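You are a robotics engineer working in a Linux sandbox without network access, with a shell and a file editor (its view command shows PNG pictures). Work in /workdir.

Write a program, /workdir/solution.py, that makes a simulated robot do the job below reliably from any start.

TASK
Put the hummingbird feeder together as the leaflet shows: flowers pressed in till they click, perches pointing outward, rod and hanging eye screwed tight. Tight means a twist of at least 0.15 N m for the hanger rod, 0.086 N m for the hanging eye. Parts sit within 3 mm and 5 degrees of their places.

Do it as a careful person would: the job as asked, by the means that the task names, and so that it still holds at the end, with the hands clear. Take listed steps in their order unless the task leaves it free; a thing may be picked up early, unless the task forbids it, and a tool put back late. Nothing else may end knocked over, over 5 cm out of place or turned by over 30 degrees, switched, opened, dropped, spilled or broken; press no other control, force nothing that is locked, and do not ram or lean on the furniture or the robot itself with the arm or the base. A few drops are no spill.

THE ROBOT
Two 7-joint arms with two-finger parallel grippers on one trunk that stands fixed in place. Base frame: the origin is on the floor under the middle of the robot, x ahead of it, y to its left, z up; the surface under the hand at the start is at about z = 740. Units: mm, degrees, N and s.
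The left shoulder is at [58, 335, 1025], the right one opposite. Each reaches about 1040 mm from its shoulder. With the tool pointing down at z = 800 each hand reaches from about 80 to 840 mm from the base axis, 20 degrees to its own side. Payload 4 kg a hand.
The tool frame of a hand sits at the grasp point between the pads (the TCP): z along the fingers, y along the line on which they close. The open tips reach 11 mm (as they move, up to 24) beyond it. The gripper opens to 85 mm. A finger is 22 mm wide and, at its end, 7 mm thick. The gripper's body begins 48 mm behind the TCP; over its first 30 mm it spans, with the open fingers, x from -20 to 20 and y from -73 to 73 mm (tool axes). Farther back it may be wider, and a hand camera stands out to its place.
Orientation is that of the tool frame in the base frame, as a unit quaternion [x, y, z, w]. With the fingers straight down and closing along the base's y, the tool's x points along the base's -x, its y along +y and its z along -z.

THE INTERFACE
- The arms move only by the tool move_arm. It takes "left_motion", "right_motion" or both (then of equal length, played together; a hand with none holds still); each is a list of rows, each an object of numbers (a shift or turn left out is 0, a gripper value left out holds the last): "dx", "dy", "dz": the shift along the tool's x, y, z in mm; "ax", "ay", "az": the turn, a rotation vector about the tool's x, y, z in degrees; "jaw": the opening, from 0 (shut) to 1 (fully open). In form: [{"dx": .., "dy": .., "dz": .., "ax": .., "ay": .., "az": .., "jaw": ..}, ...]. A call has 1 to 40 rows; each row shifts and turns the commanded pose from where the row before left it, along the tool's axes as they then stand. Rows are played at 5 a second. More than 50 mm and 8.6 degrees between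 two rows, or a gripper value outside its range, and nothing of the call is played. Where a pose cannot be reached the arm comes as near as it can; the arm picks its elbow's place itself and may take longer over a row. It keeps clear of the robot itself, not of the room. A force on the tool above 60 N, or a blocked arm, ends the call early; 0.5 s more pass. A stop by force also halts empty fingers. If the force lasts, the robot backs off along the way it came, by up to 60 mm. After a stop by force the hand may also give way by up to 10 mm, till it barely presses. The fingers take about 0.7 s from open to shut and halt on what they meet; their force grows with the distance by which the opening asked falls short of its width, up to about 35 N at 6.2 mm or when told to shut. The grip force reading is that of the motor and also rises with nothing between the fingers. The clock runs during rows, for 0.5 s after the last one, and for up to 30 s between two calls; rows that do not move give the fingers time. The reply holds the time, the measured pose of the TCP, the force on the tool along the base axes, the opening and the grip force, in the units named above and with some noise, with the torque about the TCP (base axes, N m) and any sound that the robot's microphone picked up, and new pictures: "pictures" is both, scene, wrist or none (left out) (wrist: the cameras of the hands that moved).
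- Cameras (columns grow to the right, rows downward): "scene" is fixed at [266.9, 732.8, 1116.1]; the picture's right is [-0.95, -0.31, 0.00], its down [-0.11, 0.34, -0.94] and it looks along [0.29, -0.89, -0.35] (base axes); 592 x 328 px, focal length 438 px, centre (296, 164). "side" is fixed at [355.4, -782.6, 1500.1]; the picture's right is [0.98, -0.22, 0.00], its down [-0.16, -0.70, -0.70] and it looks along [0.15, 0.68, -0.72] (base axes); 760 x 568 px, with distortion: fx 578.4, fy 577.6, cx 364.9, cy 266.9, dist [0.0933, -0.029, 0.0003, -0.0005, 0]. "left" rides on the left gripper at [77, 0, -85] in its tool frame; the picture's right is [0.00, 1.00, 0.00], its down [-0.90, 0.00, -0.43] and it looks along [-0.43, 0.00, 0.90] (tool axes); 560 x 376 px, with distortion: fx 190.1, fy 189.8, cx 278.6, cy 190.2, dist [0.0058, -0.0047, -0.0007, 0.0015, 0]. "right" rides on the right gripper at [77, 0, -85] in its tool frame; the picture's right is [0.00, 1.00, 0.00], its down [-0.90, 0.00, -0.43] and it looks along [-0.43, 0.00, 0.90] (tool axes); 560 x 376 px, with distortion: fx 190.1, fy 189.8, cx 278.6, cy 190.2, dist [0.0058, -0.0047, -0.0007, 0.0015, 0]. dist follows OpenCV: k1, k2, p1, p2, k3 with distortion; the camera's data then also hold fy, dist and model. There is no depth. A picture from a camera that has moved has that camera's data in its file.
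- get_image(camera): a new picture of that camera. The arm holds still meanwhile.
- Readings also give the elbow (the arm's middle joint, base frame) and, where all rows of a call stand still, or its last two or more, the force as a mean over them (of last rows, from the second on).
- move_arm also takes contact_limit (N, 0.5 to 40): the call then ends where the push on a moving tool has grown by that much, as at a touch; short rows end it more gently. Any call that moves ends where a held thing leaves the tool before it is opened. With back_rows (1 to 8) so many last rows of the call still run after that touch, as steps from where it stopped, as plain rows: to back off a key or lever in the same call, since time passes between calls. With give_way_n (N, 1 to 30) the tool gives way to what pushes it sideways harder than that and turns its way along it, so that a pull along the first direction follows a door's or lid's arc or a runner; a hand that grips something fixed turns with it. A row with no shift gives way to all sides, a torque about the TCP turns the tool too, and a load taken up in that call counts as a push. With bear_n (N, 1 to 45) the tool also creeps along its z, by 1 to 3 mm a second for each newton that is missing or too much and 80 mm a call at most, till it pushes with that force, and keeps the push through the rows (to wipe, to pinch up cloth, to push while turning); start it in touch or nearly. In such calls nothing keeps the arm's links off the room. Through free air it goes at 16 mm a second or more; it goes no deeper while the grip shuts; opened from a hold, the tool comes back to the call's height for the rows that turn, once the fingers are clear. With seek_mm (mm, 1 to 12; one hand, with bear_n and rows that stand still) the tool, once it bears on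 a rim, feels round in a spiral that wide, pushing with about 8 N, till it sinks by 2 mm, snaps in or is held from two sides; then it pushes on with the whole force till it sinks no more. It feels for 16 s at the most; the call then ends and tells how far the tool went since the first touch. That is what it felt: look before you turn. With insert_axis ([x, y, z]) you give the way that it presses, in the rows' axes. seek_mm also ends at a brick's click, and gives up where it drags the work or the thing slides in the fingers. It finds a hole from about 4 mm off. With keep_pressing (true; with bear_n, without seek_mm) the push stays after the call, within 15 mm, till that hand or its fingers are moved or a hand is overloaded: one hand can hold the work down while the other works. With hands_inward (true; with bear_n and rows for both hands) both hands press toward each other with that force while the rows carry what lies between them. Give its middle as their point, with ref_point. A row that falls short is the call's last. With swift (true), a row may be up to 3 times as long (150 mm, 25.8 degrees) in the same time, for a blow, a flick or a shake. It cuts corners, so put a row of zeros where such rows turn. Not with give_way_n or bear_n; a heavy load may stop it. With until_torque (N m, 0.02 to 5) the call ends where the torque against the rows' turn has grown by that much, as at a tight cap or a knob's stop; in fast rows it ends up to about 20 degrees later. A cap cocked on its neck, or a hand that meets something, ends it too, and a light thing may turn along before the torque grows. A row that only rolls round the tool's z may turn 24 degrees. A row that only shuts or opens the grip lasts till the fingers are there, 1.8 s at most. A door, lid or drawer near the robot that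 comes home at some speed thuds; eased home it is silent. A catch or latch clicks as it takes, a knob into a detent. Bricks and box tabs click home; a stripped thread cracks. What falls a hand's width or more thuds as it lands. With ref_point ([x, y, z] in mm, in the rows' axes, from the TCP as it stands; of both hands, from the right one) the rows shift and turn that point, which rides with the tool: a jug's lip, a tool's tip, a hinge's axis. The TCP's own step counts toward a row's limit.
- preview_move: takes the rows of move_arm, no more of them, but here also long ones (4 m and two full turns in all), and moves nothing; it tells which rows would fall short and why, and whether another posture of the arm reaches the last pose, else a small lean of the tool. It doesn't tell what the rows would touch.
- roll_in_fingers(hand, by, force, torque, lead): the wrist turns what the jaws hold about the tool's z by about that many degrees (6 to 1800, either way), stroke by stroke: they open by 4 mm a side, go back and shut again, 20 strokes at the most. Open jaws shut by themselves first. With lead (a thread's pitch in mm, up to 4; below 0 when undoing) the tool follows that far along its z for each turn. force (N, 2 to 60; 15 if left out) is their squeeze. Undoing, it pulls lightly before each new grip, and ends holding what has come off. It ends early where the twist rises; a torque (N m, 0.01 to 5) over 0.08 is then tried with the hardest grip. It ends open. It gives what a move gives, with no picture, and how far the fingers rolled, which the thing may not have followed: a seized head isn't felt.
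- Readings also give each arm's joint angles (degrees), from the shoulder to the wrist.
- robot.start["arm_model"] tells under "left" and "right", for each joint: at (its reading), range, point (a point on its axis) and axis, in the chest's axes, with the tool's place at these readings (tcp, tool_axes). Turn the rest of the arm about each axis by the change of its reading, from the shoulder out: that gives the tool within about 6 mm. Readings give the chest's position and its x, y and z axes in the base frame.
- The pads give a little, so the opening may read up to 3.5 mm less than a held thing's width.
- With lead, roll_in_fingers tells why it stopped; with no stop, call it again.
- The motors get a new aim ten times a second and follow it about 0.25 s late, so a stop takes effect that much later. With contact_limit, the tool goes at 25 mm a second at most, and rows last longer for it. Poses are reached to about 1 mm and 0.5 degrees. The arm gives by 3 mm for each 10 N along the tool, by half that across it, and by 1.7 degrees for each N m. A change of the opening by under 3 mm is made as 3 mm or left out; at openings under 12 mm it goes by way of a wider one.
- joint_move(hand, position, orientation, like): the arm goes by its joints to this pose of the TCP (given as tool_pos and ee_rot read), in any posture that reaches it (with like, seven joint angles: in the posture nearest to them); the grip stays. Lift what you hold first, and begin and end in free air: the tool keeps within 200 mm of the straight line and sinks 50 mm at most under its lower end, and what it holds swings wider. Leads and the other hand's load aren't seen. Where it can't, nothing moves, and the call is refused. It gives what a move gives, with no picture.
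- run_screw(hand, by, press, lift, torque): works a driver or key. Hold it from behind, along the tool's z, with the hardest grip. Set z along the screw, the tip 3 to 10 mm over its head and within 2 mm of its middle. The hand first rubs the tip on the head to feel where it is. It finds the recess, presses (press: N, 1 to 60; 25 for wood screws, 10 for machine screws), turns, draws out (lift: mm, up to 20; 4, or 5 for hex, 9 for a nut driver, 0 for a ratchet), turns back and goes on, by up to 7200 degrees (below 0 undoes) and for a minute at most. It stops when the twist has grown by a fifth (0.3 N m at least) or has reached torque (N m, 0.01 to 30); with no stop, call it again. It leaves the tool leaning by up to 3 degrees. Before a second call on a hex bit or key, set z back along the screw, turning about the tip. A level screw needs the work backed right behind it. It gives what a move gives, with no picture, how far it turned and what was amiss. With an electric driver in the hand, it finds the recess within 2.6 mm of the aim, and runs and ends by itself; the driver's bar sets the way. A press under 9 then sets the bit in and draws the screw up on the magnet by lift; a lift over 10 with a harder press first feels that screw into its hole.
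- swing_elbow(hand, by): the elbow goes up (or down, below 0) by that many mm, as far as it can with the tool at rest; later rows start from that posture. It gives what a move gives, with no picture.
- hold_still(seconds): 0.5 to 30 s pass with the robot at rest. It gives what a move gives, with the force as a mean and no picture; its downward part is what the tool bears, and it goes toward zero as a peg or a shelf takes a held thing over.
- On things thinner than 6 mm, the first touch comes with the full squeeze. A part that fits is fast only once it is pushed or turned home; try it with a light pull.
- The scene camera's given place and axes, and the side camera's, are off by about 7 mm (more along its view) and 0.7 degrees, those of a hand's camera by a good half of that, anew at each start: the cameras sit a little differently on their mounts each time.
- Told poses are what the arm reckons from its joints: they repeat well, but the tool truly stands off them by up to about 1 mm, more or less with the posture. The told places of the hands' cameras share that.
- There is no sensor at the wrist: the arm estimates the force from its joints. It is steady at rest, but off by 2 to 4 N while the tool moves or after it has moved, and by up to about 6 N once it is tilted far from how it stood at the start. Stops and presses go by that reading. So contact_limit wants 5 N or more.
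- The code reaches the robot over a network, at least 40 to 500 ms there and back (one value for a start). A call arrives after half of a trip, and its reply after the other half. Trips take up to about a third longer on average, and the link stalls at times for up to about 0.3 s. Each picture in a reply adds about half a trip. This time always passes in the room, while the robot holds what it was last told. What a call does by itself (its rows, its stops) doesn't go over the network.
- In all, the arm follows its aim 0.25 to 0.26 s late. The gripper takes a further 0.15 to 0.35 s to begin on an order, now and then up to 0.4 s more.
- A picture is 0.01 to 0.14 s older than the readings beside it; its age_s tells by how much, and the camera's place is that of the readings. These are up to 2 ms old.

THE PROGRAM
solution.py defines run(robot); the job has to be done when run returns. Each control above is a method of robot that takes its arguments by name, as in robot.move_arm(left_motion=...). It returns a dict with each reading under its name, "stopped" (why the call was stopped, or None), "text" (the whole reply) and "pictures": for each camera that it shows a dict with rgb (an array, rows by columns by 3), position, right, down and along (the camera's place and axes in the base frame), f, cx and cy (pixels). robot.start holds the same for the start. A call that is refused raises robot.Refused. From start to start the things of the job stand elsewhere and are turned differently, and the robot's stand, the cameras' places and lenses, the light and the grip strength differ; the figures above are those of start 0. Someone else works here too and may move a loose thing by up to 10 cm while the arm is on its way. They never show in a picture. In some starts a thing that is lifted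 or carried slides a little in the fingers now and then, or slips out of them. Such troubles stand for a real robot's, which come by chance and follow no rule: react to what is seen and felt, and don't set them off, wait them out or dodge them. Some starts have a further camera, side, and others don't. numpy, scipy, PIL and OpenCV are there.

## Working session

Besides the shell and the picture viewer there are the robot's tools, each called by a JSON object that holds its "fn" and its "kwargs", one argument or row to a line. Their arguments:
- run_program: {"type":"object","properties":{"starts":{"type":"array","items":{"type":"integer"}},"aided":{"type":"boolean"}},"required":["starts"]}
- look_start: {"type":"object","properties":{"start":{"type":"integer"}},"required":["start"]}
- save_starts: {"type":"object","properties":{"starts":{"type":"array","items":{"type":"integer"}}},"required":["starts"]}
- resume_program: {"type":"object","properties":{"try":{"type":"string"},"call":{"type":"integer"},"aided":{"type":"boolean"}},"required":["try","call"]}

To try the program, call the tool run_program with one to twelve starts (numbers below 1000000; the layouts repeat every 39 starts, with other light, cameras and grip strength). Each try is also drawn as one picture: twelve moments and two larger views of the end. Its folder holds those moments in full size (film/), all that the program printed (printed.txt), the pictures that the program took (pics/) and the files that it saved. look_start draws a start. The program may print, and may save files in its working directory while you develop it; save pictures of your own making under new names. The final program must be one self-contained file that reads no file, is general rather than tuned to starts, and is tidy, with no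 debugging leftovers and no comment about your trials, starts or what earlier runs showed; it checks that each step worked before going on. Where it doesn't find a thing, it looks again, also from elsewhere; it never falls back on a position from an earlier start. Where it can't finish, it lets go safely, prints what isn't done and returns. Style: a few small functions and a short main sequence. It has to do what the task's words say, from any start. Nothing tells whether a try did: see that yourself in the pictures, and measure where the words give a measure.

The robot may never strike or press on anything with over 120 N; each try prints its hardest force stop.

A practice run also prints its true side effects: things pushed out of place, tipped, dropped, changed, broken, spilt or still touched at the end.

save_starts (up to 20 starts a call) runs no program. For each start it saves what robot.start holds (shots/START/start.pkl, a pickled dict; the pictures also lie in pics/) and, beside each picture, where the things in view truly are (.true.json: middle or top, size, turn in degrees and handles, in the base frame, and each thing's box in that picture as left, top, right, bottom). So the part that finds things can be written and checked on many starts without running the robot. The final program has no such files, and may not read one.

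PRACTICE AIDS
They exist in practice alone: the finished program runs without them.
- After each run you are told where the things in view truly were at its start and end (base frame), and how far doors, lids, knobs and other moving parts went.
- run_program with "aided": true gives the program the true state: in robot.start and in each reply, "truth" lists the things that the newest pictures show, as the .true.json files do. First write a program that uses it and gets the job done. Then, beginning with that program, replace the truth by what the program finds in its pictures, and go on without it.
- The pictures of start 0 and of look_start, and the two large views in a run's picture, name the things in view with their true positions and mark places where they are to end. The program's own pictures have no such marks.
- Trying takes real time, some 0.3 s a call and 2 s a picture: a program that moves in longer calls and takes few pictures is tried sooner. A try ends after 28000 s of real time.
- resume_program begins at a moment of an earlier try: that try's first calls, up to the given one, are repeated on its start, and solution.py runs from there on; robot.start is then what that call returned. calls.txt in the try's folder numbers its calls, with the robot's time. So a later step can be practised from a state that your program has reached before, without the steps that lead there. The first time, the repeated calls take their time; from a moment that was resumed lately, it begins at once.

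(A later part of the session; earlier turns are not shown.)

{"fn": "run_program", "kwargs": {
  "starts": [50,140,145,125,152,157],
  "aided": true
}}

```text
start 50: the program ran to its end; ended at 933 s after 381 calls; force stops 0; side effects: none; picture: runs/036_start50/film.png
truly, at the start (base frame, mm): nectar bowl middle [591.0, -42.0, 778.0], turned -175.0 degrees; feeder cover middle [641.0, 173.0, 754.0], turned 178.0 degrees; green perch middle [308.0, -323.0, 748.0], turned -179.0 degrees; green perch middle [781.0, -251.0, 748.0], turned -174.0 degrees; green perch middle [762.0, -318.0, 748.0], turned 175.0 degrees; green perch middle [456.0, -42.0, 748.0], turned -63.0 degrees; sealing washer middle [489.0, 373.0, 744.0], turned -36.0 degrees; ant moat middle [404.0, 128.0, 755.0], turned 26.0 degrees; feeder flower middle [691.0, -301.0, 750.0], turned -148.0 degrees; feeder flower middle [701.0, -75.0, 750.0], turned 167.0 degrees; feeder flower middle [474.0, -115.0, 750.0], turned -51.0 degrees; feeder flower middle [606.0, -443.0, 750.0], turned -53.0 degrees; hanger rod middle [702.0, 335.0, 804.0], turned -79.0 degrees; hanging eye middle [559.0, -305.0, 752.0], turned -101.0 degrees
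truly, at the end (base frame, mm): nectar bowl middle [332.0, -179.0, 778.0], turned 100.0 degrees; feeder cover middle [333.0, -179.0, 783.0], turned 61.0 degrees; green perch middle [304.0, -80.0, 788.0], turned 108.0 degrees; green perch middle [432.0, -151.0, 788.0], turned 17.0 degrees; green perch middle [233.0, -208.0, 788.0], turned -162.0 degrees; green perch middle [361.0, -278.0, 788.0], turned -72.0 degrees; sealing washer middle [332.0, -179.0, 802.0], turned -169.0 degrees; ant moat middle [333.0, -179.0, 911.0], turned -26.0 degrees; feeder flower middle [287.0, -192.0, 792.0], turned 170.0 degrees; feeder flower middle [320.0, -134.0, 792.0], turned 130.0 degrees; feeder flower middle [345.0, -224.0, 792.0], turned -144.0 degrees; feeder flower middle [378.0, -166.0, 792.0], turned -68.0 degrees; hanger rod middle [332.0, -179.0, 870.0], turned -42.0 degrees; hanging eye middle [332.0, -179.0, 947.0], turned -39.0 degrees
Trying again: the fingers missed the cover.
The feeder is put together.

start 140: the program ran to its end; ended at 820 s after 365 calls; force stops 0; side effects: none; picture: runs/036_start140/film.png
truly, at the start (base frame, mm): nectar bowl middle [559.0, 49.0, 778.0], turned -179.0 degrees; feeder cover middle [348.0, 149.0, 754.0], turned 105.0 degrees; green perch middle [788.0, -297.0, 748.0], turned 71.0 degrees; green perch middle [575.0, -293.0, 748.0], turned 148.0 degrees; green perch middle [407.0, -229.0, 748.0], turned 154.0 degrees; green perch middle [684.0, -202.0, 748.0], turned 167.0 degrees; sealing washer middle [616.0, 314.0, 744.0], turned 164.0 degrees; ant moat middle [589.0, 460.0, 755.0], turned -85.0 degrees; feeder flower middle [574.0, -397.0, 750.0], turned -67.0 degrees; feeder flower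 middle [680.0, 171.0, 750.0], turned 50.0 degrees; feeder flower middle [344.0, -349.0, 750.0], turned -176.0 degrees; feeder flower middle [666.0, -382.0, 750.0], turned 94.0 degrees; hanger rod middle [696.0, 441.0, 804.0], turned -112.0 degrees; hanging eye middle [609.0, -173.0, 752.0], turned -27.0 degrees
truly, at the end (base frame, mm): nectar bowl middle [554.0, 26.0, 778.0], turned 71.0 degrees; feeder cover middle [554.0, 26.0, 783.0], turned -14.0 degrees; green perch middle [608.0, -62.0, 788.0], turned -56.0 degrees; green perch middle [642.0, 80.0, 788.0], turned 33.0 degrees; green perch middle [466.0, -28.0, 788.0], turned -147.0 degrees; green perch middle [500.0, 114.0, 788.0], turned 124.0 degrees; sealing washer middle [554.0, 26.0, 802.0], turned 37.0 degrees; ant moat middle [554.0, 26.0, 911.0], turned -127.0 degrees; feeder flower middle [594.0, 50.0, 792.0], turned -123.0 degrees; feeder flower middle [530.0, 67.0, 792.0], turned -87.0 degrees; feeder flower middle [578.0, -14.0, 792.0], turned 69.0 degrees; feeder flower middle [514.0, 2.0, 792.0], turned 18.0 degrees; hanger rod middle [554.0, 26.0, 870.0], turned -115.0 degrees; hanging eye middle [555.0, 26.0, 947.0], turned 170.0 degrees
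The feeder is put together.

start 145: the program ran to its end; ended at 974 s after 386 calls; force stops 0; side effects: none; picture: runs/036_start145/film.png
truly, at the start (base frame, mm): nectar bowl middle [642.0, -164.0, 778.0], turned -14.0 degrees; feeder cover middle [453.0, 97.0, 754.0], turned -12.0 degrees; green perch middle [497.0, -78.0, 748.0], turned 159.0 degrees; green perch middle [613.0, -354.0, 748.0], turned -167.0 degrees; green perch middle [539.0, -608.0, 748.0], turned -12.0 degrees; green perch middle [671.0, -500.0, 748.0], turned 71.0 degrees; sealing washer middle [518.0, 249.0, 744.0], turned -169.0 degrees; ant moat middle [716.0, 258.0, 755.0], turned 55.0 degrees; feeder flower middle [355.0, -354.0, 750.0], turned 117.0 degrees; feeder flower middle [427.0, -426.0, 750.0], turned 104.0 degrees; feeder flower middle [372.0, -528.0, 750.0], turned -78.0 degrees; feeder flower middle [446.0, -165.0, 750.0], turned -69.0 degrees; hanger rod middle [737.0, 158.0, 804.0], turned -97.0 degrees; hanging eye middle [708.0, -423.0, 752.0], turned -17.0 degrees; feeder leaflet middle [888.0, -150.0, 873.0], turned -95.0 degrees
truly, at the end (base frame, mm): nectar bowl middle [354.0, -39.0, 778.0], turned -156.0 degrees; feeder cover middle [354.0, -39.0, 783.0], turned -176.0 degrees; green perch middle [432.0, -106.0, 788.0], turned -41.0 degrees; green perch middle [276.0, 28.0, 788.0], turned 141.0 degrees; green perch middle [287.0, -118.0, 788.0], turned -127.0 degrees; green perch middle [422.0, 39.0, 788.0], turned 49.0 degrees; sealing washer middle [354.0, -39.0, 802.0], turned -33.0 degrees; ant moat middle [354.0, -39.0, 911.0], turned -23.0 degrees; feeder flower middle [385.0, -3.0, 792.0], turned -4.0 degrees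; feeder flower middle [319.0, -8.0, 792.0], turned 2.0 degrees; feeder flower middle [323.0, -74.0, 792.0], turned 147.0 degrees; feeder flower middle [390.0, -70.0, 792.0], turned 154.0 degrees; hanger rod middle [354.0, -39.0, 870.0], turned -131.0 degrees; hanging eye middle [354.0, -40.0, 947.0], turned 68.0 degrees
Trying again: a perch does not point outward.
The feeder is put together.

start 125: the program ran to its end; ended at 965 s after 391 calls; force stops 0; side effects: none; picture: runs/036_start125/film.png
truly, at the start (base frame, mm): nectar bowl middle [534.0, -82.0, 778.0], turned 125.0 degrees; feeder cover middle [806.0, 162.0, 754.0], turned -69.0 degrees; green perch middle [760.0, -357.0, 748.0], turned 176.0 degrees; green perch middle [879.0, -50.0, 748.0], turned -168.0 degrees; green perch middle [750.0, -213.0, 748.0], turned -145.0 degrees; green perch middle [741.0, -428.0, 748.0], turned 173.0 degrees; sealing washer middle [665.0, 66.0, 744.0], turned 48.0 degrees; ant moat middle [625.0, 148.0, 755.0], turned -103.0 degrees; feeder flower middle [699.0, -120.0, 750.0], turned 106.0 degrees; feeder flower middle [425.0, -399.0, 750.0], turned 135.0 degrees; feeder flower middle [677.0, 11.0, 750.0], turned -108.0 degrees; feeder flower middle [879.0, -354.0, 750.0], turned 74.0 degrees; hanger rod middle [722.0, 356.0, 804.0], turned -74.0 degrees; hanging eye middle [728.0, -298.0, 752.0], turned -99.0 degrees
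truly, at the end (base frame, mm): nectar bowl middle [548.0, -39.0, 778.0], turned 31.0 degrees; feeder cover middle [549.0, -39.0, 783.0], turned 160.0 degrees; green perch middle [642.0, 6.0, 788.0], turned 28.0 degrees; green perch middle [594.0, -131.0, 788.0], turned -61.0 degrees; green perch middle [456.0, -83.0, 788.0], turned -153.0 degrees; green perch middle [504.0, 54.0, 788.0], turned 118.0 degrees; sealing washer middle [549.0, -39.0, 802.0], turned -67.0 degrees; ant moat middle [549.0, -39.0, 911.0], turned 158.0 degrees; feeder flower middle [507.0, -59.0, 792.0], turned 10.0 degrees; feeder flower middle [591.0, -19.0, 792.0], turned 71.0 degrees; feeder flower middle [569.0, -81.0, 792.0], turned 145.0 degrees; feeder flower middle [529.0, 4.0, 792.0], turned 30.0 degrees; hanger rod middle [548.0, -39.0, 870.0], turned -20.0 degrees; hanging eye middle [549.0, -38.0, 947.0], turned -126.0 degrees
The feeder is put together.

start 152: the program ran to its end; ended at 981 s after 394 calls; force stops 0; side effects: none; picture: runs/036_start152/film.png
truly, at the start (base frame, mm): nectar bowl middle [544.0, -48.0, 778.0], turned -85.0 degrees; feeder cover middle [572.0, 246.0, 754.0], turned 62.0 degrees; green perch middle [565.0, 74.0, 748.0], turned -96.0 degrees; green perch middle [416.0, 8.0, 748.0], turned -138.0 degrees; green perch middle [602.0, -442.0, 748.0], turned -35.0 degrees; green perch middle [724.0, -353.0, 748.0], turned 107.0 degrees; sealing washer middle [564.0, 452.0, 744.0], turned -73.0 degrees; ant moat middle [774.0, 304.0, 755.0], turned -26.0 degrees; feeder flower middle [414.0, -89.0, 750.0], turned 31.0 degrees; feeder flower middle [376.0, -186.0, 750.0], turned -179.0 degrees; feeder flower middle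 [607.0, -335.0, 750.0], turned 20.0 degrees; feeder flower middle [472.0, -425.0, 750.0], turned 136.0 degrees; hanger rod middle [548.0, 399.0, 804.0], turned -58.0 degrees; hanging eye middle [399.0, -290.0, 752.0], turned 1.0 degrees
truly, at the end (base frame, mm): nectar bowl middle [378.0, 184.0, 778.0], turned -170.0 degrees; feeder cover middle [378.0, 184.0, 783.0], turned -77.0 degrees; green perch middle [290.0, 237.0, 788.0], turned 151.0 degrees; green perch middle [431.0, 272.0, 788.0], turned 61.0 degrees; green perch middle [324.0, 96.0, 788.0], turned -120.0 degrees; green perch middle [466.0, 130.0, 788.0], turned -29.0 degrees; sealing washer middle [378.0, 183.0, 802.0], turned 124.0 degrees; ant moat middle [377.0, 184.0, 911.0], turned 143.0 degrees; feeder flower middle [338.0, 208.0, 792.0], turned -37.0 degrees; feeder flower middle [418.0, 159.0, 792.0], turned 48.0 degrees; feeder flower middle [353.0, 144.0, 792.0], turned -26.0 degrees; feeder flower middle [402.0, 224.0, 792.0], turned 104.0 degrees; hanger rod middle [378.0, 184.0, 870.0], turned 129.0 degrees; hanging eye middle [377.0, 183.0, 947.0], turned 81.0 degrees
Trying again: a part slipped out of the fingers.
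Trying again: a part slipped out of the fingers.
The feeder is put together.

start 157: the program ran to its end; ended at 900 s after 364 calls; force stops 0; side effects: none; picture: runs/036_start157/film.png
truly, at the start (base frame, mm): nectar bowl middle [389.0, -171.0, 778.0], turned -128.0 degrees; feeder cover middle [515.0, 379.0, 754.0], turned 138.0 degrees; green perch middle [553.0, 105.0, 748.0], turned 169.0 degrees; green perch middle [552.0, -87.0, 748.0], turned -61.0 degrees; green perch middle [386.0, -326.0, 748.0], turned 107.0 degrees; green perch middle [705.0, -245.0, 748.0], turned 133.0 degrees; sealing washer middle [462.0, 149.0, 744.0], turned 165.0 degrees; ant moat middle [634.0, -54.0, 755.0], turned -109.0 degrees; feeder flower middle [583.0, -365.0, 750.0], turned -133.0 degrees; feeder flower middle [453.0, -551.0, 750.0], turned 35.0 degrees; feeder flower middle [643.0, -431.0, 750.0], turned -70.0 degrees; feeder flower middle [748.0, -503.0, 750.0], turned -121.0 degrees; hanger rod middle [606.0, 203.0, 804.0], turned -72.0 degrees; hanging eye middle [746.0, -79.0, 752.0], turned 123.0 degrees
truly, at the end (base frame, mm): nectar bowl middle [391.0, -165.0, 778.0], turned 170.0 degrees; feeder cover middle [391.0, -165.0, 783.0], turned -17.0 degrees; green perch middle [481.0, -116.0, 788.0], turned 29.0 degrees; green perch middle [300.0, -214.0, 788.0], turned -151.0 degrees; green perch middle [341.0, -74.0, 788.0], turned 120.0 degrees; green perch middle [440.0, -255.0, 788.0], turned -60.0 degrees; sealing washer middle [391.0, -164.0, 802.0], turned 80.0 degrees; ant moat middle [391.0, -165.0, 911.0], turned -113.0 degrees; feeder flower middle [413.0, -206.0, 792.0], turned -116.0 degrees; feeder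 flower middle [432.0, -142.0, 792.0], turned 34.0 degrees; feeder flower middle [349.0, -187.0, 792.0], turned -135.0 degrees; feeder flower middle [369.0, -123.0, 792.0], turned -102.0 degrees; hanger rod middle [391.0, -165.0, 870.0], turned -17.0 degrees; hanging eye middle [391.0, -165.0, 947.0], turned 95.0 degrees
The feeder is put together.
```

```bash
cd /workdir && grep -h "unflipped\|joints" runs/036_start50/log.txt | head -8; echo; for r in 50 140 145 125 152 157; do echo == $r; grep -n " rod \| eye \|swings" runs/036_start$r/log.txt | grep -v "plan\|notice\|held\|inserted" | cut -c1-220 | tail -22; done
```

```text
[3.0|2] r joints [29.60; 15.80; 4.00; 82.80; -1.30; 81.60; 101.30] [162.00; -277.90; 1430.00]
[5.3|4] r joints [-1.40; 10.00; 28.40; 107.40; -5.50; 63.80; 77.60] [136.00; -338.20; 1439.10]
[1.6|4] l joints [137.00; -33.80; 98.80; 90.60; 33.60; 84.80; 92.10] [235.90; 476.70; 1377.90]
[14.0|9] l unflipped [-10.90; 16.50; -25.60; 84.40; 7.20; 80.80; -7.40] clock: 14.0
[17.7|13] l joints [-7.90; 48.40; -63.10; 83.60; 43.60; 74.90; 130.40] [366.90; 382.00; 1308.10]
[20.1|16] l joints [28.10; 32.60; 5.80; 85.70; -3.40; 61.70; 72.90] [263.00; 228.10; 1379.00]
[22.6|19] l joints [63.10; 50.90; 75.80; 87.40; -49.90; 80.40; 15.30] [219.10; 40.10; 1285.10]
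[25.4|22] l joints [64.40; 62.60; 93.10; 86.80; -62.80; 94.60; -71.60] [234.00; -4.20; 1213.10]

== 50
571:[800.8|1240] l eye 1 TRUE cover [335.0, -179.0, 783.0] y70.0 t0 perch [0.0, 0.0, 0.0, 0.0] rod[335.0, -179.0, 870.0]y12.0 eye[335.0, -180.0, 949.0]y141.0
573:[803.4|1246] l eye -1 TRUE cover [335.0, -179.0, 783.0] y70.0 t0 perch [0.0, 0.0, 0.0, 0.0] rod[335.0, -180.0, 870.0]y12.0 eye[335.0, -180.0, 949.0]y96.0
575:[805.9|1252] l eye 2 TRUE cover [335.0, -179.0, 783.0] y70.0 t0 perch [0.0, 0.0, 0.0, -1.0] rod[335.0, -180.0, 870.0]y12.0 eye[334.0, -180.0, 949.0]y51.0
585:[820.5|1276] l eye -1 TRUE cover [335.0, -179.0, 783.0] y70.0 t0 perch [0.0, 0.0, 0.0, -1.0] rod[334.0, -179.0, 870.0]y12.0 eye[334.0, -179.0, 949.0]y6.0
587:[823.1|1283] l eye 1 TRUE cover [334.0, -179.0, 783.0] y69.0 t0 perch [1.0, 0.0, 0.0, 0.0] rod[334.0, -180.0, 870.0]y12.0 eye[334.0, -179.0, 949.0]y-40.0
589:[825.7|1291] l eye -1 TRUE cover [334.0, -179.0, 783.0] y69.0 t0 perch [1.0, 0.0, 0.0, 0.0] rod[334.0, -180.0, 870.0]y12.0 eye[334.0, -179.0, 949.0]y-84.0
591:[828.2|1298] l eye 1 TRUE cover [334.0, -179.0, 783.0] y69.0 t0 perch [1.0, 0.0, 0.0, 0.0] rod[334.0, -180.0, 870.0]y12.0 eye[334.0, -179.0, 949.0]y-129.0
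593:[830.8|1305] l eye -2 TRUE cover [334.0, -179.0, 784.0] y69.0 t0 perch [1.0, 0.0, 0.0, 0.0] rod[334.0, -180.0, 870.0]y12.0 eye[334.0, -180.0, 949.0]y-175.0
603:[845.5|1328] l eye 1 TRUE cover [334.0, -179.0, 783.0] y69.0 t0 perch [1.0, 0.0, 0.0, 0.0] rod[334.0, -180.0, 870.0]y12.0 eye[334.0, -180.0, 948.0]y141.0
605:[848.1|1336] l eye -2 TRUE cover [334.0, -179.0, 783.0] y69.0 t0 perch [1.0, 0.0, 0.0, 0.0] rod[334.0, -180.0, 870.0]y12.0 eye[334.0, -180.0, 948.0]y96.0
607:[850.7|1344] l eye 0 TRUE cover [334.0, -179.0, 783.0] y69.0 t0 perch [1.0, 0.0, 0.0, 0.0] rod[334.0, -180.0, 870.0]y12.0 eye[333.0, -180.0, 948.0]y51.0
617:[865.5|1369] l eye -1 TRUE cover [334.0, -179.0, 783.0] y69.0 t0 perch [1.0, 0.0, 0.0, 0.0] rod[334.0, -179.0, 870.0]y12.0 eye[333.0, -179.0, 948.0]y5.0
619:[868.0|1377] l eye 1 TRUE cover [334.0, -179.0, 783.0] y69.0 t0 perch [1.0, 0.0, 0.0, 0.0] rod[334.0, -179.0, 870.0]y12.0 eye[333.0, -179.0, 948.0]y-39.0
621:[870.6|1385] l eye -1 TRUE cover [334.0, -179.0, 783.0] y69.0 t0 perch [1.0, 0.0, 0.0, 0.0] rod[333.0, -180.0, 870.0]y12.0 eye[333.0, -179.0, 948.0]y-84.0
623:[873.2|1391] l eye 1 TRUE cover [334.0, -179.0, 783.0] y69.0 t0 perch [1.0, 0.0, 0.0, 0.0] rod[333.0, -180.0, 870.0]y12.0 eye[334.0, -179.0, 948.0]y-129.0
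625:[875.8|1398] l eye 0 TRUE cover [334.0, -179.0, 783.0] y69.0 t0 perch [1.0, 0.0, 0.0, 0.0] rod[333.0, -180.0, 870.0]y11.0 eye[334.0, -180.0, 947.0]y-175.0
635:[891.0|1424] l eye 2 TRUE cover [334.0, -179.0, 783.0] y69.0 t0 perch [1.0, 0.0, 0.0, 0.0] rod[334.0, -180.0, 870.0]y12.0 eye[334.0, -180.0, 947.0]y141.0
637:[893.6|1432] l eye -3 TRUE cover [334.0, -179.0, 783.0] y69.0 t0 perch [1.0, 0.0, 0.0, 0.0] rod[334.0, -180.0, 870.0]y11.0 eye[334.0, -180.0, 947.0]y96.0
639:[896.2|1440] l eye 1 TRUE cover [334.0, -179.0, 783.0] y69.0 t0 perch [1.0, 0.0, 0.0, 0.0] rod[333.0, -180.0, 870.0]y11.0 eye[333.0, -180.0, 947.0]y51.0
649:[911.3|1459] l eye -14 TRUE cover [333.0, -179.0, 783.0] y58.0 t0 perch [0.0, 0.0, 0.0, 0.0] rod[333.0, -179.0, 870.0]y0.0 eye[332.0, -179.0, 947.0]y6.0
651:[913.9|1465] l eye 38 TRUE cover [333.0, -179.0, 783.0] y16.0 t0 perch [2.0, 1.0, 3.0, 2.0] rod[332.0, -179.0, 870.0]y-42.0 eye[332.0, -179.0, 947.0]y-39.0
664:[928.0|1477] l swings [0.88; 2.75] [0.93; 1.54] [1.00; 2.46] [0.98; 1.92]
== 140
534:[698.6|1083] l eye -1 TRUE cover [552.0, 29.0, 783.0] y83.0 t0 perch [1.0, 0.0, 1.0, 1.0] rod[553.0, 29.0, 870.0]y-62.0 eye[552.0, 29.0, 949.0]y-9.0
536:[700.9|1090] l eye -1 TRUE cover [552.0, 29.0, 783.0] y83.0 t0 perch [1.0, 0.0, 1.0, 1.0] rod[553.0, 29.0, 870.0]y-62.0 eye[552.0, 29.0, 949.0]y-54.0
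538:[703.3|1098] l eye -1 TRUE cover [552.0, 29.0, 783.0] y83.0 t0 perch [1.0, 0.0, 1.0, 1.0] rod[552.0, 28.0, 870.0]y-62.0 eye[552.0, 29.0, 949.0]y-99.0
548:[717.3|1126] l eye -2 TRUE cover [553.0, 29.0, 783.0] y83.0 t0 perch [1.0, 0.0, 1.0, 1.0] rod[553.0, 29.0, 870.0]y-62.0 eye[553.0, 29.0, 949.0]y-145.0
550:[719.6|1135] l eye -1 TRUE cover [553.0, 28.0, 783.0] y83.0 t0 perch [1.0, 0.0, 1.0, 1.0] rod[553.0, 28.0, 870.0]y-62.0 eye[554.0, 28.0, 949.0]y171.0
552:[722.0|1144] l eye 1 TRUE cover [553.0, 28.0, 784.0] y83.0 t0 perch [1.0, 0.0, 1.0, 1.0] rod[553.0, 28.0, 871.0]y-63.0 eye[554.0, 27.0, 949.0]y125.0
554:[724.4|1152] l eye -2 TRUE cover [553.0, 28.0, 783.0] y83.0 t0 perch [1.0, -1.0, 0.0, 1.0] rod[553.0, 28.0, 870.0]y-63.0 eye[553.0, 28.0, 949.0]y80.0
556:[726.8|1161] l eye 0 TRUE cover [553.0, 28.0, 784.0] y83.0 t0 perch [1.0, -1.0, 0.0, 1.0] rod[553.0, 28.0, 870.0]y-63.0 eye[552.0, 27.0, 949.0]y35.0
566:[740.1|1182] l eye 0 TRUE cover [553.0, 28.0, 783.0] y83.0 t0 perch [1.0, -1.0, 0.0, 1.0] rod[553.0, 28.0, 870.0]y-63.0 eye[553.0, 28.0, 948.0]y-9.0
568:[742.5|1189] l eye 0 TRUE cover [553.0, 28.0, 783.0] y83.0 t0 perch [1.0, -1.0, 0.0, 1.0] rod[554.0, 28.0, 870.0]y-63.0 eye[553.0, 28.0, 948.0]y-54.0
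570:[744.9|1195] l eye -1 TRUE cover [553.0, 28.0, 783.0] y83.0 t0 perch [1.0, -1.0, 0.0, 1.0] rod[554.0, 28.0, 870.0]y-63.0 eye[554.0, 28.0, 948.0]y-99.0
580:[758.4|1215] l eye 1 TRUE cover [553.0, 28.0, 783.0] y83.0 t0 perch [1.0, -1.0, 0.0, 0.0] rod[553.0, 28.0, 870.0]y-63.0 eye[554.0, 28.0, 948.0]y-145.0
582:[760.8|1221] l eye 0 TRUE cover [553.0, 28.0, 783.0] y83.0 t0 perch [1.0, -1.0, 0.0, 0.0] rod[553.0, 28.0, 870.0]y-63.0 eye[554.0, 27.0, 948.0]y170.0
584:[763.2|1227] l eye 1 TRUE cover [553.0, 28.0, 783.0] y83.0 t0 perch [1.0, -1.0, 0.0, 0.0] rod[553.0, 27.0, 870.0]y-63.0 eye[554.0, 27.0, 948.0]y125.0
586:[765.5|1234] l eye -1 TRUE cover [553.0, 27.0, 783.0] y83.0 t0 perch [1.0, -1.0, 0.0, 0.0] rod[553.0, 27.0, 870.0]y-63.0 eye[553.0, 27.0, 948.0]y80.0
588:[767.9|1241] l eye 1 TRUE cover [553.0, 27.0, 783.0] y83.0 t0 perch [1.0, -1.0, 0.0, 0.0] rod[553.0, 27.0, 870.0]y-63.0 eye[553.0, 27.0, 947.0]y35.0
598:[781.5|1262] l eye 0 TRUE cover [554.0, 27.0, 784.0] y83.0 t0 perch [1.0, -1.0, 0.0, 0.0] rod[554.0, 27.0, 870.0]y-63.0 eye[553.0, 27.0, 947.0]y-10.0
600:[783.8|1268] l eye 0 TRUE cover [554.0, 27.0, 784.0] y83.0 t0 perch [1.0, -1.0, 0.0, 0.0] rod[554.0, 27.0, 870.0]y-63.0 eye[554.0, 27.0, 947.0]y-54.0
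602:[786.2|1275] l eye -1 TRUE cover [554.0, 27.0, 783.0] y82.0 t0 perch [2.0, 0.0, 1.0, 1.0] rod[554.0, 27.0, 870.0]y-63.0 eye[554.0, 27.0, 947.0]y-99.0
612:[800.3|1291] l eye -7 TRUE cover [554.0, 26.0, 783.0] y74.0 t0 perch [1.0, 0.0, 1.0, 1.0] rod[554.0, 26.0, 870.0]y-72.0 eye[554.0, 26.0, 947.0]y-144.0
614:[802.6|1296] l eye 37 TRUE cover [554.0, 26.0, 783.0] y31.0 t0 perch [3.0, 2.0, 2.0, 3.0] rod[554.0, 26.0, 870.0]y-115.0 eye[555.0, 26.0, 947.0]y171.0
627:[816.0|1311] l swings [0.85; 2.01] [0.96; 2.23] [0.99; 2.29] [0.93; 2.13]
== 145
537:[796.0|1237] r eye -2 TRUE cover [354.0, -41.0, 783.0] y7.0 t0 perch [3.0, 1.0, 3.0, 2.0] rod[354.0, -42.0, 870.0]y-83.0 eye[355.0, -42.0, 949.0]y158.0
547:[811.5|1262] r eye 0 TRUE cover [354.0, -41.0, 783.0] y7.0 t0 perch [3.0, 1.0, 3.0, 2.0] rod[354.0, -42.0, 870.0]y-83.0 eye[354.0, -42.0, 949.0]y112.0
549:[814.2|1271] r eye 1 TRUE cover [354.0, -41.0, 783.0] y7.0 t0 perch [3.0, 1.0, 3.0, 2.0] rod[354.0, -42.0, 870.0]y-83.0 eye[353.0, -42.0, 949.0]y68.0
551:[817.0|1280] r eye 1 TRUE cover [354.0, -41.0, 783.0] y7.0 t0 perch [3.0, 1.0, 3.0, 2.0] rod[354.0, -42.0, 870.0]y-83.0 eye[353.0, -42.0, 949.0]y23.0
553:[819.7|1287] r eye 3 TRUE cover [354.0, -41.0, 783.0] y7.0 t0 perch [3.0, 1.0, 3.0, 2.0] rod[354.0, -42.0, 870.0]y-83.0 eye[353.0, -41.0, 949.0]y-22.0
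555:[822.5|1295] r eye -1 TRUE cover [354.0, -41.0, 783.0] y7.0 t0 perch [3.0, 1.0, 3.0, 2.0] rod[354.0, -41.0, 870.0]y-83.0 eye[353.0, -41.0, 948.0]y-67.0
565:[838.1|1318] r eye 0 TRUE cover [354.0, -41.0, 783.0] y7.0 t0 perch [3.0, 1.0, 3.0, 2.0] rod[354.0, -41.0, 870.0]y-83.0 eye[354.0, -41.0, 948.0]y-112.0
567:[840.9|1326] r eye -2 TRUE cover [354.0, -41.0, 784.0] y7.0 t0 perch [3.0, 1.0, 3.0, 2.0] rod[353.0, -41.0, 870.0]y-83.0 eye[354.0, -41.0, 948.0]y-157.0
569:[843.6|1335] r eye 0 TRUE cover [354.0, -41.0, 783.0] y7.0 t0 perch [3.0, 1.0, 3.0, 2.0] rod[353.0, -41.0, 870.0]y-83.0 eye[354.0, -41.0, 948.0]y158.0
579:[859.0|1362] r eye -1 TRUE cover [354.0, -40.0, 783.0] y7.0 t0 perch [3.0, 1.0, 3.0, 2.0] rod[354.0, -41.0, 870.0]y-83.0 eye[354.0, -41.0, 948.0]y113.0
581:[861.8|1370] r eye 0 TRUE cover [354.0, -40.0, 783.0] y7.0 t0 perch [3.0, 1.0, 3.0, 2.0] rod[354.0, -41.0, 870.0]y-83.0 eye[354.0, -41.0, 948.0]y68.0
583:[864.5|1378] r eye 1 TRUE cover [354.0, -40.0, 783.0] y7.0 t0 perch [3.0, 1.0, 3.0, 2.0] rod[354.0, -40.0, 870.0]y-83.0 eye[353.0, -41.0, 948.0]y23.0
585:[867.3|1386] r eye 3 TRUE cover [354.0, -40.0, 783.0] y7.0 t0 perch [3.0, 1.0, 3.0, 2.0] rod[354.0, -40.0, 870.0]y-83.0 eye[353.0, -40.0, 948.0]y-22.0
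587:[870.1|1393] r eye -1 TRUE cover [354.0, -40.0, 783.0] y7.0 t0 perch [3.0, 1.0, 3.0, 2.0] rod[354.0, -40.0, 870.0]y-83.0 eye[354.0, -40.0, 947.0]y-67.0
597:[885.5|1420] r eye 1 TRUE cover [354.0, -40.0, 783.0] y7.0 t0 perch [3.0, 1.0, 3.0, 2.0] rod[354.0, -40.0, 870.0]y-83.0 eye[354.0, -40.0, 947.0]y-112.0
599:[888.3|1429] r eye -2 TRUE cover [354.0, -40.0, 783.0] y7.0 t0 perch [3.0, 1.0, 3.0, 2.0] rod[353.0, -40.0, 870.0]y-83.0 eye[354.0, -40.0, 947.0]y-157.0
601:[891.1|1437] r eye 1 TRUE cover [354.0, -40.0, 783.0] y7.0 t0 perch [3.0, 1.0, 3.0, 2.0] rod[353.0, -40.0, 870.0]y-83.0 eye[354.0, -40.0, 947.0]y158.0
611:[906.6|1457] r eye -7 TRUE cover [353.0, -38.0, 783.0] y1.0 t0 perch [3.0, 1.0, 3.0, 2.0] rod[353.0, -38.0, 870.0]y-89.0 eye[353.0, -39.0, 947.0]y114.0
613:[909.4|1463] r eye 42 TRUE cover [354.0, -39.0, 783.0] y50.0 t0 perch [5.0, 1.0, 4.0, 3.0] rod[353.0, -39.0, 870.0]y-131.0 eye[353.0, -39.0, 947.0]y69.0
626:[924.1|1476] r swings [0.90; 1.67] [0.79; 4.31] [0.99; 3.77] [0.99; 2.65]
649:[955.3|1498] r swings [0.88; 1.17] [0.89; 0.11] [1.00; -0.74] [0.99; 3.96]
664:[970.4|1509] r swings [0.94; 1.57] [0.88; -1.40] [0.99; 0.18] [0.98; 2.97]
== 125
581:[832.8|1224] r eye 0 TRUE cover [550.0, -42.0, 783.0] y75.0 t0 perch [1.0, 1.0, 0.0, 1.0] rod[550.0, -42.0, 870.0]y30.0 eye[550.0, -43.0, 949.0]y53.0
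583:[835.3|1230] r eye -1 TRUE cover [550.0, -42.0, 783.0] y75.0 t0 perch [1.0, 1.0, 0.0, 1.0] rod[550.0, -42.0, 870.0]y30.0 eye[549.0, -42.0, 949.0]y8.0
585:[837.9|1237] r eye -1 TRUE cover [550.0, -42.0, 784.0] y75.0 t0 perch [1.0, 1.0, 0.0, 1.0] rod[550.0, -42.0, 870.0]y30.0 eye[550.0, -41.0, 949.0]y-37.0
595:[853.0|1260] r eye -2 TRUE cover [550.0, -42.0, 783.0] y75.0 t0 perch [1.0, 1.0, 0.0, 1.0] rod[550.0, -42.0, 870.0]y30.0 eye[550.0, -41.0, 949.0]y-82.0
597:[855.7|1267] r eye 0 TRUE cover [550.0, -42.0, 783.0] y75.0 t0 perch [1.0, 1.0, 0.0, 1.0] rod[550.0, -42.0, 870.0]y30.0 eye[550.0, -41.0, 949.0]y-127.0
599:[858.3|1274] r eye -2 TRUE cover [550.0, -41.0, 783.0] y75.0 t0 perch [1.0, 1.0, 0.0, 1.0] rod[550.0, -42.0, 870.0]y30.0 eye[550.0, -42.0, 949.0]y-172.0
601:[860.9|1280] r eye 1 TRUE cover [550.0, -41.0, 783.0] y75.0 t0 perch [1.0, 1.0, 0.0, 1.0] rod[550.0, -42.0, 870.0]y30.0 eye[550.0, -42.0, 949.0]y143.0
603:[863.5|1287] r eye -2 TRUE cover [550.0, -41.0, 783.0] y75.0 t0 perch [1.0, 1.0, 0.0, 1.0] rod[550.0, -42.0, 870.0]y30.0 eye[550.0, -42.0, 948.0]y98.0
613:[878.1|1311] r eye 0 TRUE cover [550.0, -41.0, 783.0] y74.0 t0 perch [2.0, 2.0, 1.0, 2.0] rod[550.0, -41.0, 870.0]y29.0 eye[550.0, -42.0, 948.0]y53.0
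615:[880.7|1319] r eye -1 TRUE cover [550.0, -41.0, 783.0] y74.0 t0 perch [2.0, 2.0, 1.0, 2.0] rod[550.0, -41.0, 870.0]y30.0 eye[549.0, -41.0, 948.0]y8.0
617:[883.3|1326] r eye 1 TRUE cover [550.0, -41.0, 783.0] y74.0 t0 perch [2.0, 2.0, 1.0, 2.0] rod[550.0, -41.0, 870.0]y29.0 eye[549.0, -41.0, 948.0]y-37.0
627:[898.4|1351] r eye -2 TRUE cover [550.0, -40.0, 783.0] y74.0 t0 perch [2.0, 2.0, 1.0, 2.0] rod[550.0, -41.0, 870.0]y29.0 eye[550.0, -40.0, 948.0]y-82.0
629:[901.0|1357] r eye 1 TRUE cover [550.0, -40.0, 783.0] y74.0 t0 perch [2.0, 2.0, 1.0, 2.0] rod[550.0, -41.0, 870.0]y29.0 eye[550.0, -40.0, 948.0]y-127.0
631:[903.5|1364] r eye -2 TRUE cover [550.0, -40.0, 783.0] y74.0 t0 perch [2.0, 2.0, 1.0, 2.0] rod[550.0, -41.0, 870.0]y29.0 eye[551.0, -40.0, 948.0]y-172.0
633:[906.0|1370] r eye 2 TRUE cover [550.0, -40.0, 783.0] y74.0 t0 perch [2.0, 2.0, 1.0, 1.0] rod[550.0, -40.0, 870.0]y29.0 eye[551.0, -41.0, 948.0]y143.0
635:[908.6|1377] r eye -1 TRUE cover [550.0, -40.0, 783.0] y74.0 t0 perch [2.0, 2.0, 1.0, 1.0] rod[550.0, -40.0, 870.0]y29.0 eye[550.0, -41.0, 947.0]y98.0
645:[923.5|1401] r eye 1 TRUE cover [550.0, -40.0, 783.0] y74.0 t0 perch [2.0, 2.0, 1.0, 1.0] rod[550.0, -40.0, 870.0]y29.0 eye[550.0, -40.0, 947.0]y53.0
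647:[926.1|1408] r eye -3 TRUE cover [550.0, -39.0, 783.0] y74.0 t0 perch [2.0, 2.0, 1.0, 1.0] rod[550.0, -40.0, 870.0]y29.0 eye[549.0, -40.0, 947.0]y8.0
649:[928.7|1414] r eye 0 TRUE cover [550.0, -39.0, 784.0] y74.0 t0 perch [2.0, 2.0, 1.0, 1.0] rod[550.0, -39.0, 871.0]y29.0 eye[549.0, -38.0, 947.0]y-37.0
659:[944.0|1432] r eye -7 TRUE cover [550.0, -38.0, 783.0] y67.0 t0 perch [2.0, 2.0, 1.0, 2.0] rod[549.0, -39.0, 870.0]y22.0 eye[549.0, -38.0, 947.0]y-81.0
661:[946.6|1438] r eye 40 TRUE cover [549.0, -39.0, 783.0] y26.0 t0 perch [3.0, 3.0, 1.0, 2.0] rod[549.0, -39.0, 870.0]y-20.0 eye[549.0, -38.0, 947.0]y-126.0
674:[961.1|1451] r swings [1.00; 3.08] [0.99; 0.68] [0.87; 3.13] [0.92; 2.49]
== 152
603:[845.7|1271] r eye -2 TRUE cover [382.0, 183.0, 783.0] y20.0 t0 perch [1.0, 1.0, 0.0, 0.0] rod[381.0, 182.0, 870.0]y-180.0 eye[382.0, 183.0, 949.0]y-99.0
605:[848.4|1277] r eye -1 TRUE cover [381.0, 182.0, 783.0] y20.0 t0 perch [1.0, 1.0, 0.0, 0.0] rod[381.0, 182.0, 870.0]y-180.0 eye[382.0, 183.0, 949.0]y-144.0
607:[851.0|1285] r eye 0 TRUE cover [381.0, 183.0, 783.0] y19.0 t0 perch [2.0, 2.0, 1.0, 1.0] rod[381.0, 183.0, 870.0]y-180.0 eye[382.0, 182.0, 949.0]y171.0
617:[866.2|1309] r eye -2 TRUE cover [381.0, 183.0, 783.0] y19.0 t0 perch [1.0, 2.0, 1.0, 1.0] rod[381.0, 183.0, 870.0]y-180.0 eye[381.0, 182.0, 949.0]y126.0
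619:[868.8|1315] r eye -1 TRUE cover [381.0, 183.0, 783.0] y19.0 t0 perch [1.0, 2.0, 1.0, 1.0] rod[381.0, 182.0, 870.0]y-180.0 eye[381.0, 182.0, 949.0]y81.0
621:[871.5|1323] r eye -2 TRUE cover [381.0, 183.0, 783.0] y19.0 t0 perch [1.0, 2.0, 1.0, 1.0] rod[381.0, 182.0, 870.0]y-180.0 eye[380.0, 182.0, 949.0]y36.0
623:[874.1|1330] r eye -1 TRUE cover [381.0, 183.0, 783.0] y19.0 t0 perch [1.0, 2.0, 1.0, 1.0] rod[381.0, 183.0, 870.0]y-180.0 eye[380.0, 183.0, 949.0]y-9.0
625:[876.8|1338] r eye -2 TRUE cover [381.0, 183.0, 783.0] y19.0 t0 perch [1.0, 2.0, 1.0, 1.0] rod[381.0, 183.0, 870.0]y-180.0 eye[381.0, 183.0, 948.0]y-54.0
635:[892.0|1363] r eye 0 TRUE cover [381.0, 183.0, 783.0] y19.0 t0 perch [1.0, 2.0, 1.0, 1.0] rod[381.0, 182.0, 870.0]y180.0 eye[381.0, 183.0, 948.0]y-99.0
637:[894.6|1371] r eye -1 TRUE cover [381.0, 183.0, 783.0] y19.0 t0 perch [1.0, 1.0, 1.0, 1.0] rod[381.0, 183.0, 870.0]y180.0 eye[381.0, 183.0, 948.0]y-144.0
639:[897.2|1378] r eye -1 TRUE cover [381.0, 183.0, 783.0] y19.0 t0 perch [1.0, 1.0, 1.0, 1.0] rod[380.0, 183.0, 870.0]y180.0 eye[381.0, 183.0, 948.0]y171.0
649:[912.9|1400] r eye 0 TRUE cover [380.0, 183.0, 783.0] y19.0 t0 perch [1.0, 1.0, 1.0, 1.0] rod[380.0, 183.0, 870.0]y180.0 eye[381.0, 182.0, 948.0]y126.0
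651:[915.5|1407] r eye 1 TRUE cover [380.0, 183.0, 783.0] y19.0 t0 perch [1.0, 1.0, 1.0, 1.0] rod[380.0, 183.0, 870.0]y180.0 eye[380.0, 182.0, 948.0]y81.0
653:[918.1|1415] r eye -1 TRUE cover [380.0, 183.0, 783.0] y19.0 t0 perch [1.0, 1.0, 1.0, 1.0] rod[380.0, 183.0, 870.0]y180.0 eye[380.0, 182.0, 948.0]y36.0
655:[920.8|1424] r eye 1 TRUE cover [380.0, 183.0, 783.0] y19.0 t0 perch [1.0, 1.0, 1.0, 1.0] rod[380.0, 183.0, 870.0]y180.0 eye[379.0, 183.0, 948.0]y-9.0
657:[923.5|1432] r eye -3 TRUE cover [380.0, 183.0, 783.0] y19.0 t0 perch [1.0, 1.0, 0.0, 0.0] rod[380.0, 183.0, 870.0]y180.0 eye[380.0, 183.0, 947.0]y-54.0
667:[938.7|1455] r eye -2 TRUE cover [380.0, 183.0, 783.0] y19.0 t0 perch [1.0, 1.0, 0.0, 0.0] rod[380.0, 183.0, 870.0]y180.0 eye[380.0, 183.0, 947.0]y-99.0
669:[941.3|1462] r eye -1 TRUE cover [380.0, 183.0, 783.0] y19.0 t0 perch [1.0, 1.0, 0.0, 0.0] rod[379.0, 183.0, 870.0]y180.0 eye[380.0, 183.0, 947.0]y-144.0
671:[944.0|1468] r eye 1 TRUE cover [379.0, 183.0, 783.0] y19.0 t0 perch [1.0, 1.0, 0.0, 0.0] rod[379.0, 183.0, 870.0]y180.0 eye[380.0, 183.0, 947.0]y171.0
681:[959.1|1483] r eye -9 TRUE cover [379.0, 184.0, 783.0] y10.0 t0 perch [1.0, 1.0, 0.0, 0.0] rod[379.0, 184.0, 870.0]y170.0 eye[379.0, 183.0, 947.0]y127.0
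683:[961.6|1488] r eye 38 TRUE cover [378.0, 184.0, 783.0] y59.0 t0 perch [2.0, 3.0, 2.0, 2.0] rod[378.0, 184.0, 870.0]y129.0 eye[378.0, 183.0, 947.0]y82.0
696:[976.2|1500] r swings [0.99; 1.77] [0.89; 2.54] [0.96; 3.29] [0.84; 2.40]
== 157
523:[752.8|1136] r eye -2 TRUE cover [388.0, -167.0, 783.0] y44.0 t0 perch [0.0, 0.0, 1.0, 1.0] rod[388.0, -168.0, 870.0]y-2.0 eye[387.0, -167.0, 949.0]y-81.0
533:[767.9|1164] r eye 0 TRUE cover [388.0, -167.0, 783.0] y44.0 t0 perch [0.0, 0.0, 1.0, 1.0] rod[388.0, -167.0, 870.0]y-1.0 eye[388.0, -167.0, 949.0]y-130.0
535:[770.6|1173] r eye -2 TRUE cover [388.0, -167.0, 783.0] y44.0 t0 perch [0.0, 0.0, 1.0, 1.0] rod[388.0, -167.0, 870.0]y-2.0 eye[389.0, -167.0, 949.0]y-175.0
537:[773.3|1182] r eye 0 TRUE cover [388.0, -167.0, 783.0] y44.0 t0 perch [0.0, 0.0, 1.0, 1.0] rod[388.0, -167.0, 870.0]y-2.0 eye[389.0, -167.0, 949.0]y140.0
547:[788.8|1206] r eye -2 TRUE cover [388.0, -167.0, 783.0] y44.0 t0 perch [0.0, 0.0, 1.0, 1.0] rod[388.0, -167.0, 870.0]y-2.0 eye[388.0, -167.0, 949.0]y95.0
549:[791.6|1213] r eye -2 TRUE cover [389.0, -166.0, 783.0] y44.0 t0 perch [0.0, 0.0, 1.0, 1.0] rod[388.0, -166.0, 870.0]y-2.0 eye[388.0, -167.0, 949.0]y50.0
551:[794.3|1220] r eye 0 TRUE cover [389.0, -166.0, 783.0] y44.0 t0 perch [0.0, 0.0, 1.0, 1.0] rod[388.0, -166.0, 870.0]y-2.0 eye[388.0, -166.0, 949.0]y4.0
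553:[797.0|1227] r eye -1 TRUE cover [389.0, -166.0, 783.0] y44.0 t0 perch [0.0, 0.0, 1.0, 1.0] rod[389.0, -166.0, 870.0]y-2.0 eye[388.0, -166.0, 949.0]y-41.0
555:[799.7|1234] r eye 0 TRUE cover [389.0, -166.0, 783.0] y44.0 t0 perch [0.0, 0.0, 1.0, 1.0] rod[389.0, -167.0, 870.0]y-2.0 eye[389.0, -166.0, 948.0]y-86.0
565:[814.8|1258] r eye -2 TRUE cover [389.0, -166.0, 783.0] y44.0 t0 perch [0.0, 0.0, 1.0, 1.0] rod[389.0, -166.0, 870.0]y-2.0 eye[389.0, -166.0, 948.0]y-130.0
567:[817.5|1265] r eye -1 TRUE cover [389.0, -166.0, 783.0] y44.0 t0 perch [0.0, 0.0, 1.0, 1.0] rod[389.0, -166.0, 870.0]y-2.0 eye[390.0, -166.0, 948.0]y-175.0
569:[820.2|1272] r eye -1 TRUE cover [389.0, -166.0, 783.0] y44.0 t0 perch [0.0, 0.0, 1.0, 1.0] rod[389.0, -166.0, 870.0]y-2.0 eye[390.0, -166.0, 948.0]y140.0
579:[835.4|1296] r eye -1 TRUE cover [389.0, -166.0, 783.0] y43.0 t0 perch [1.0, 1.0, 2.0, 2.0] rod[389.0, -166.0, 870.0]y-2.0 eye[389.0, -167.0, 948.0]y95.0
581:[838.2|1303] r eye -1 TRUE cover [389.0, -166.0, 783.0] y43.0 t0 perch [1.0, 1.0, 2.0, 2.0] rod[389.0, -166.0, 870.0]y-2.0 eye[389.0, -166.0, 948.0]y50.0
583:[840.9|1310] r eye -2 TRUE cover [390.0, -166.0, 783.0] y43.0 t0 perch [1.0, 1.0, 2.0, 2.0] rod[389.0, -166.0, 870.0]y-2.0 eye[389.0, -166.0, 948.0]y5.0
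585:[843.6|1317] r eye 0 TRUE cover [390.0, -166.0, 783.0] y43.0 t0 perch [1.0, 1.0, 2.0, 2.0] rod[389.0, -166.0, 870.0]y-2.0 eye[389.0, -166.0, 948.0]y-40.0
587:[846.3|1325] r eye -1 TRUE cover [390.0, -166.0, 783.0] y43.0 t0 perch [1.0, 1.0, 2.0, 2.0] rod[390.0, -166.0, 870.0]y-2.0 eye[390.0, -165.0, 947.0]y-86.0
597:[861.7|1351] r eye -2 TRUE cover [390.0, -166.0, 783.0] y43.0 t0 perch [1.0, 1.0, 2.0, 1.0] rod[390.0, -166.0, 870.0]y-2.0 eye[390.0, -165.0, 947.0]y-130.0
599:[864.4|1359] r eye -1 TRUE cover [390.0, -166.0, 783.0] y43.0 t0 perch [1.0, 1.0, 2.0, 1.0] rod[390.0, -166.0, 870.0]y-2.0 eye[390.0, -166.0, 947.0]y-175.0
601:[867.1|1368] r eye 0 TRUE cover [390.0, -166.0, 783.0] y43.0 t0 perch [1.0, 1.0, 2.0, 1.0] rod[390.0, -166.0, 870.0]y-2.0 eye[390.0, -166.0, 947.0]y140.0
611:[882.5|1386] r eye -15 TRUE cover [391.0, -165.0, 783.0] y29.0 t0 perch [0.0, 1.0, 1.0, 1.0] rod[390.0, -165.0, 870.0]y-17.0 eye[390.0, -165.0, 947.0]y96.0
624:[897.6|1400] r swings [1.00; 1.24] [0.99; 0.80] [0.91; 0.56] [0.84; 1.56]
```

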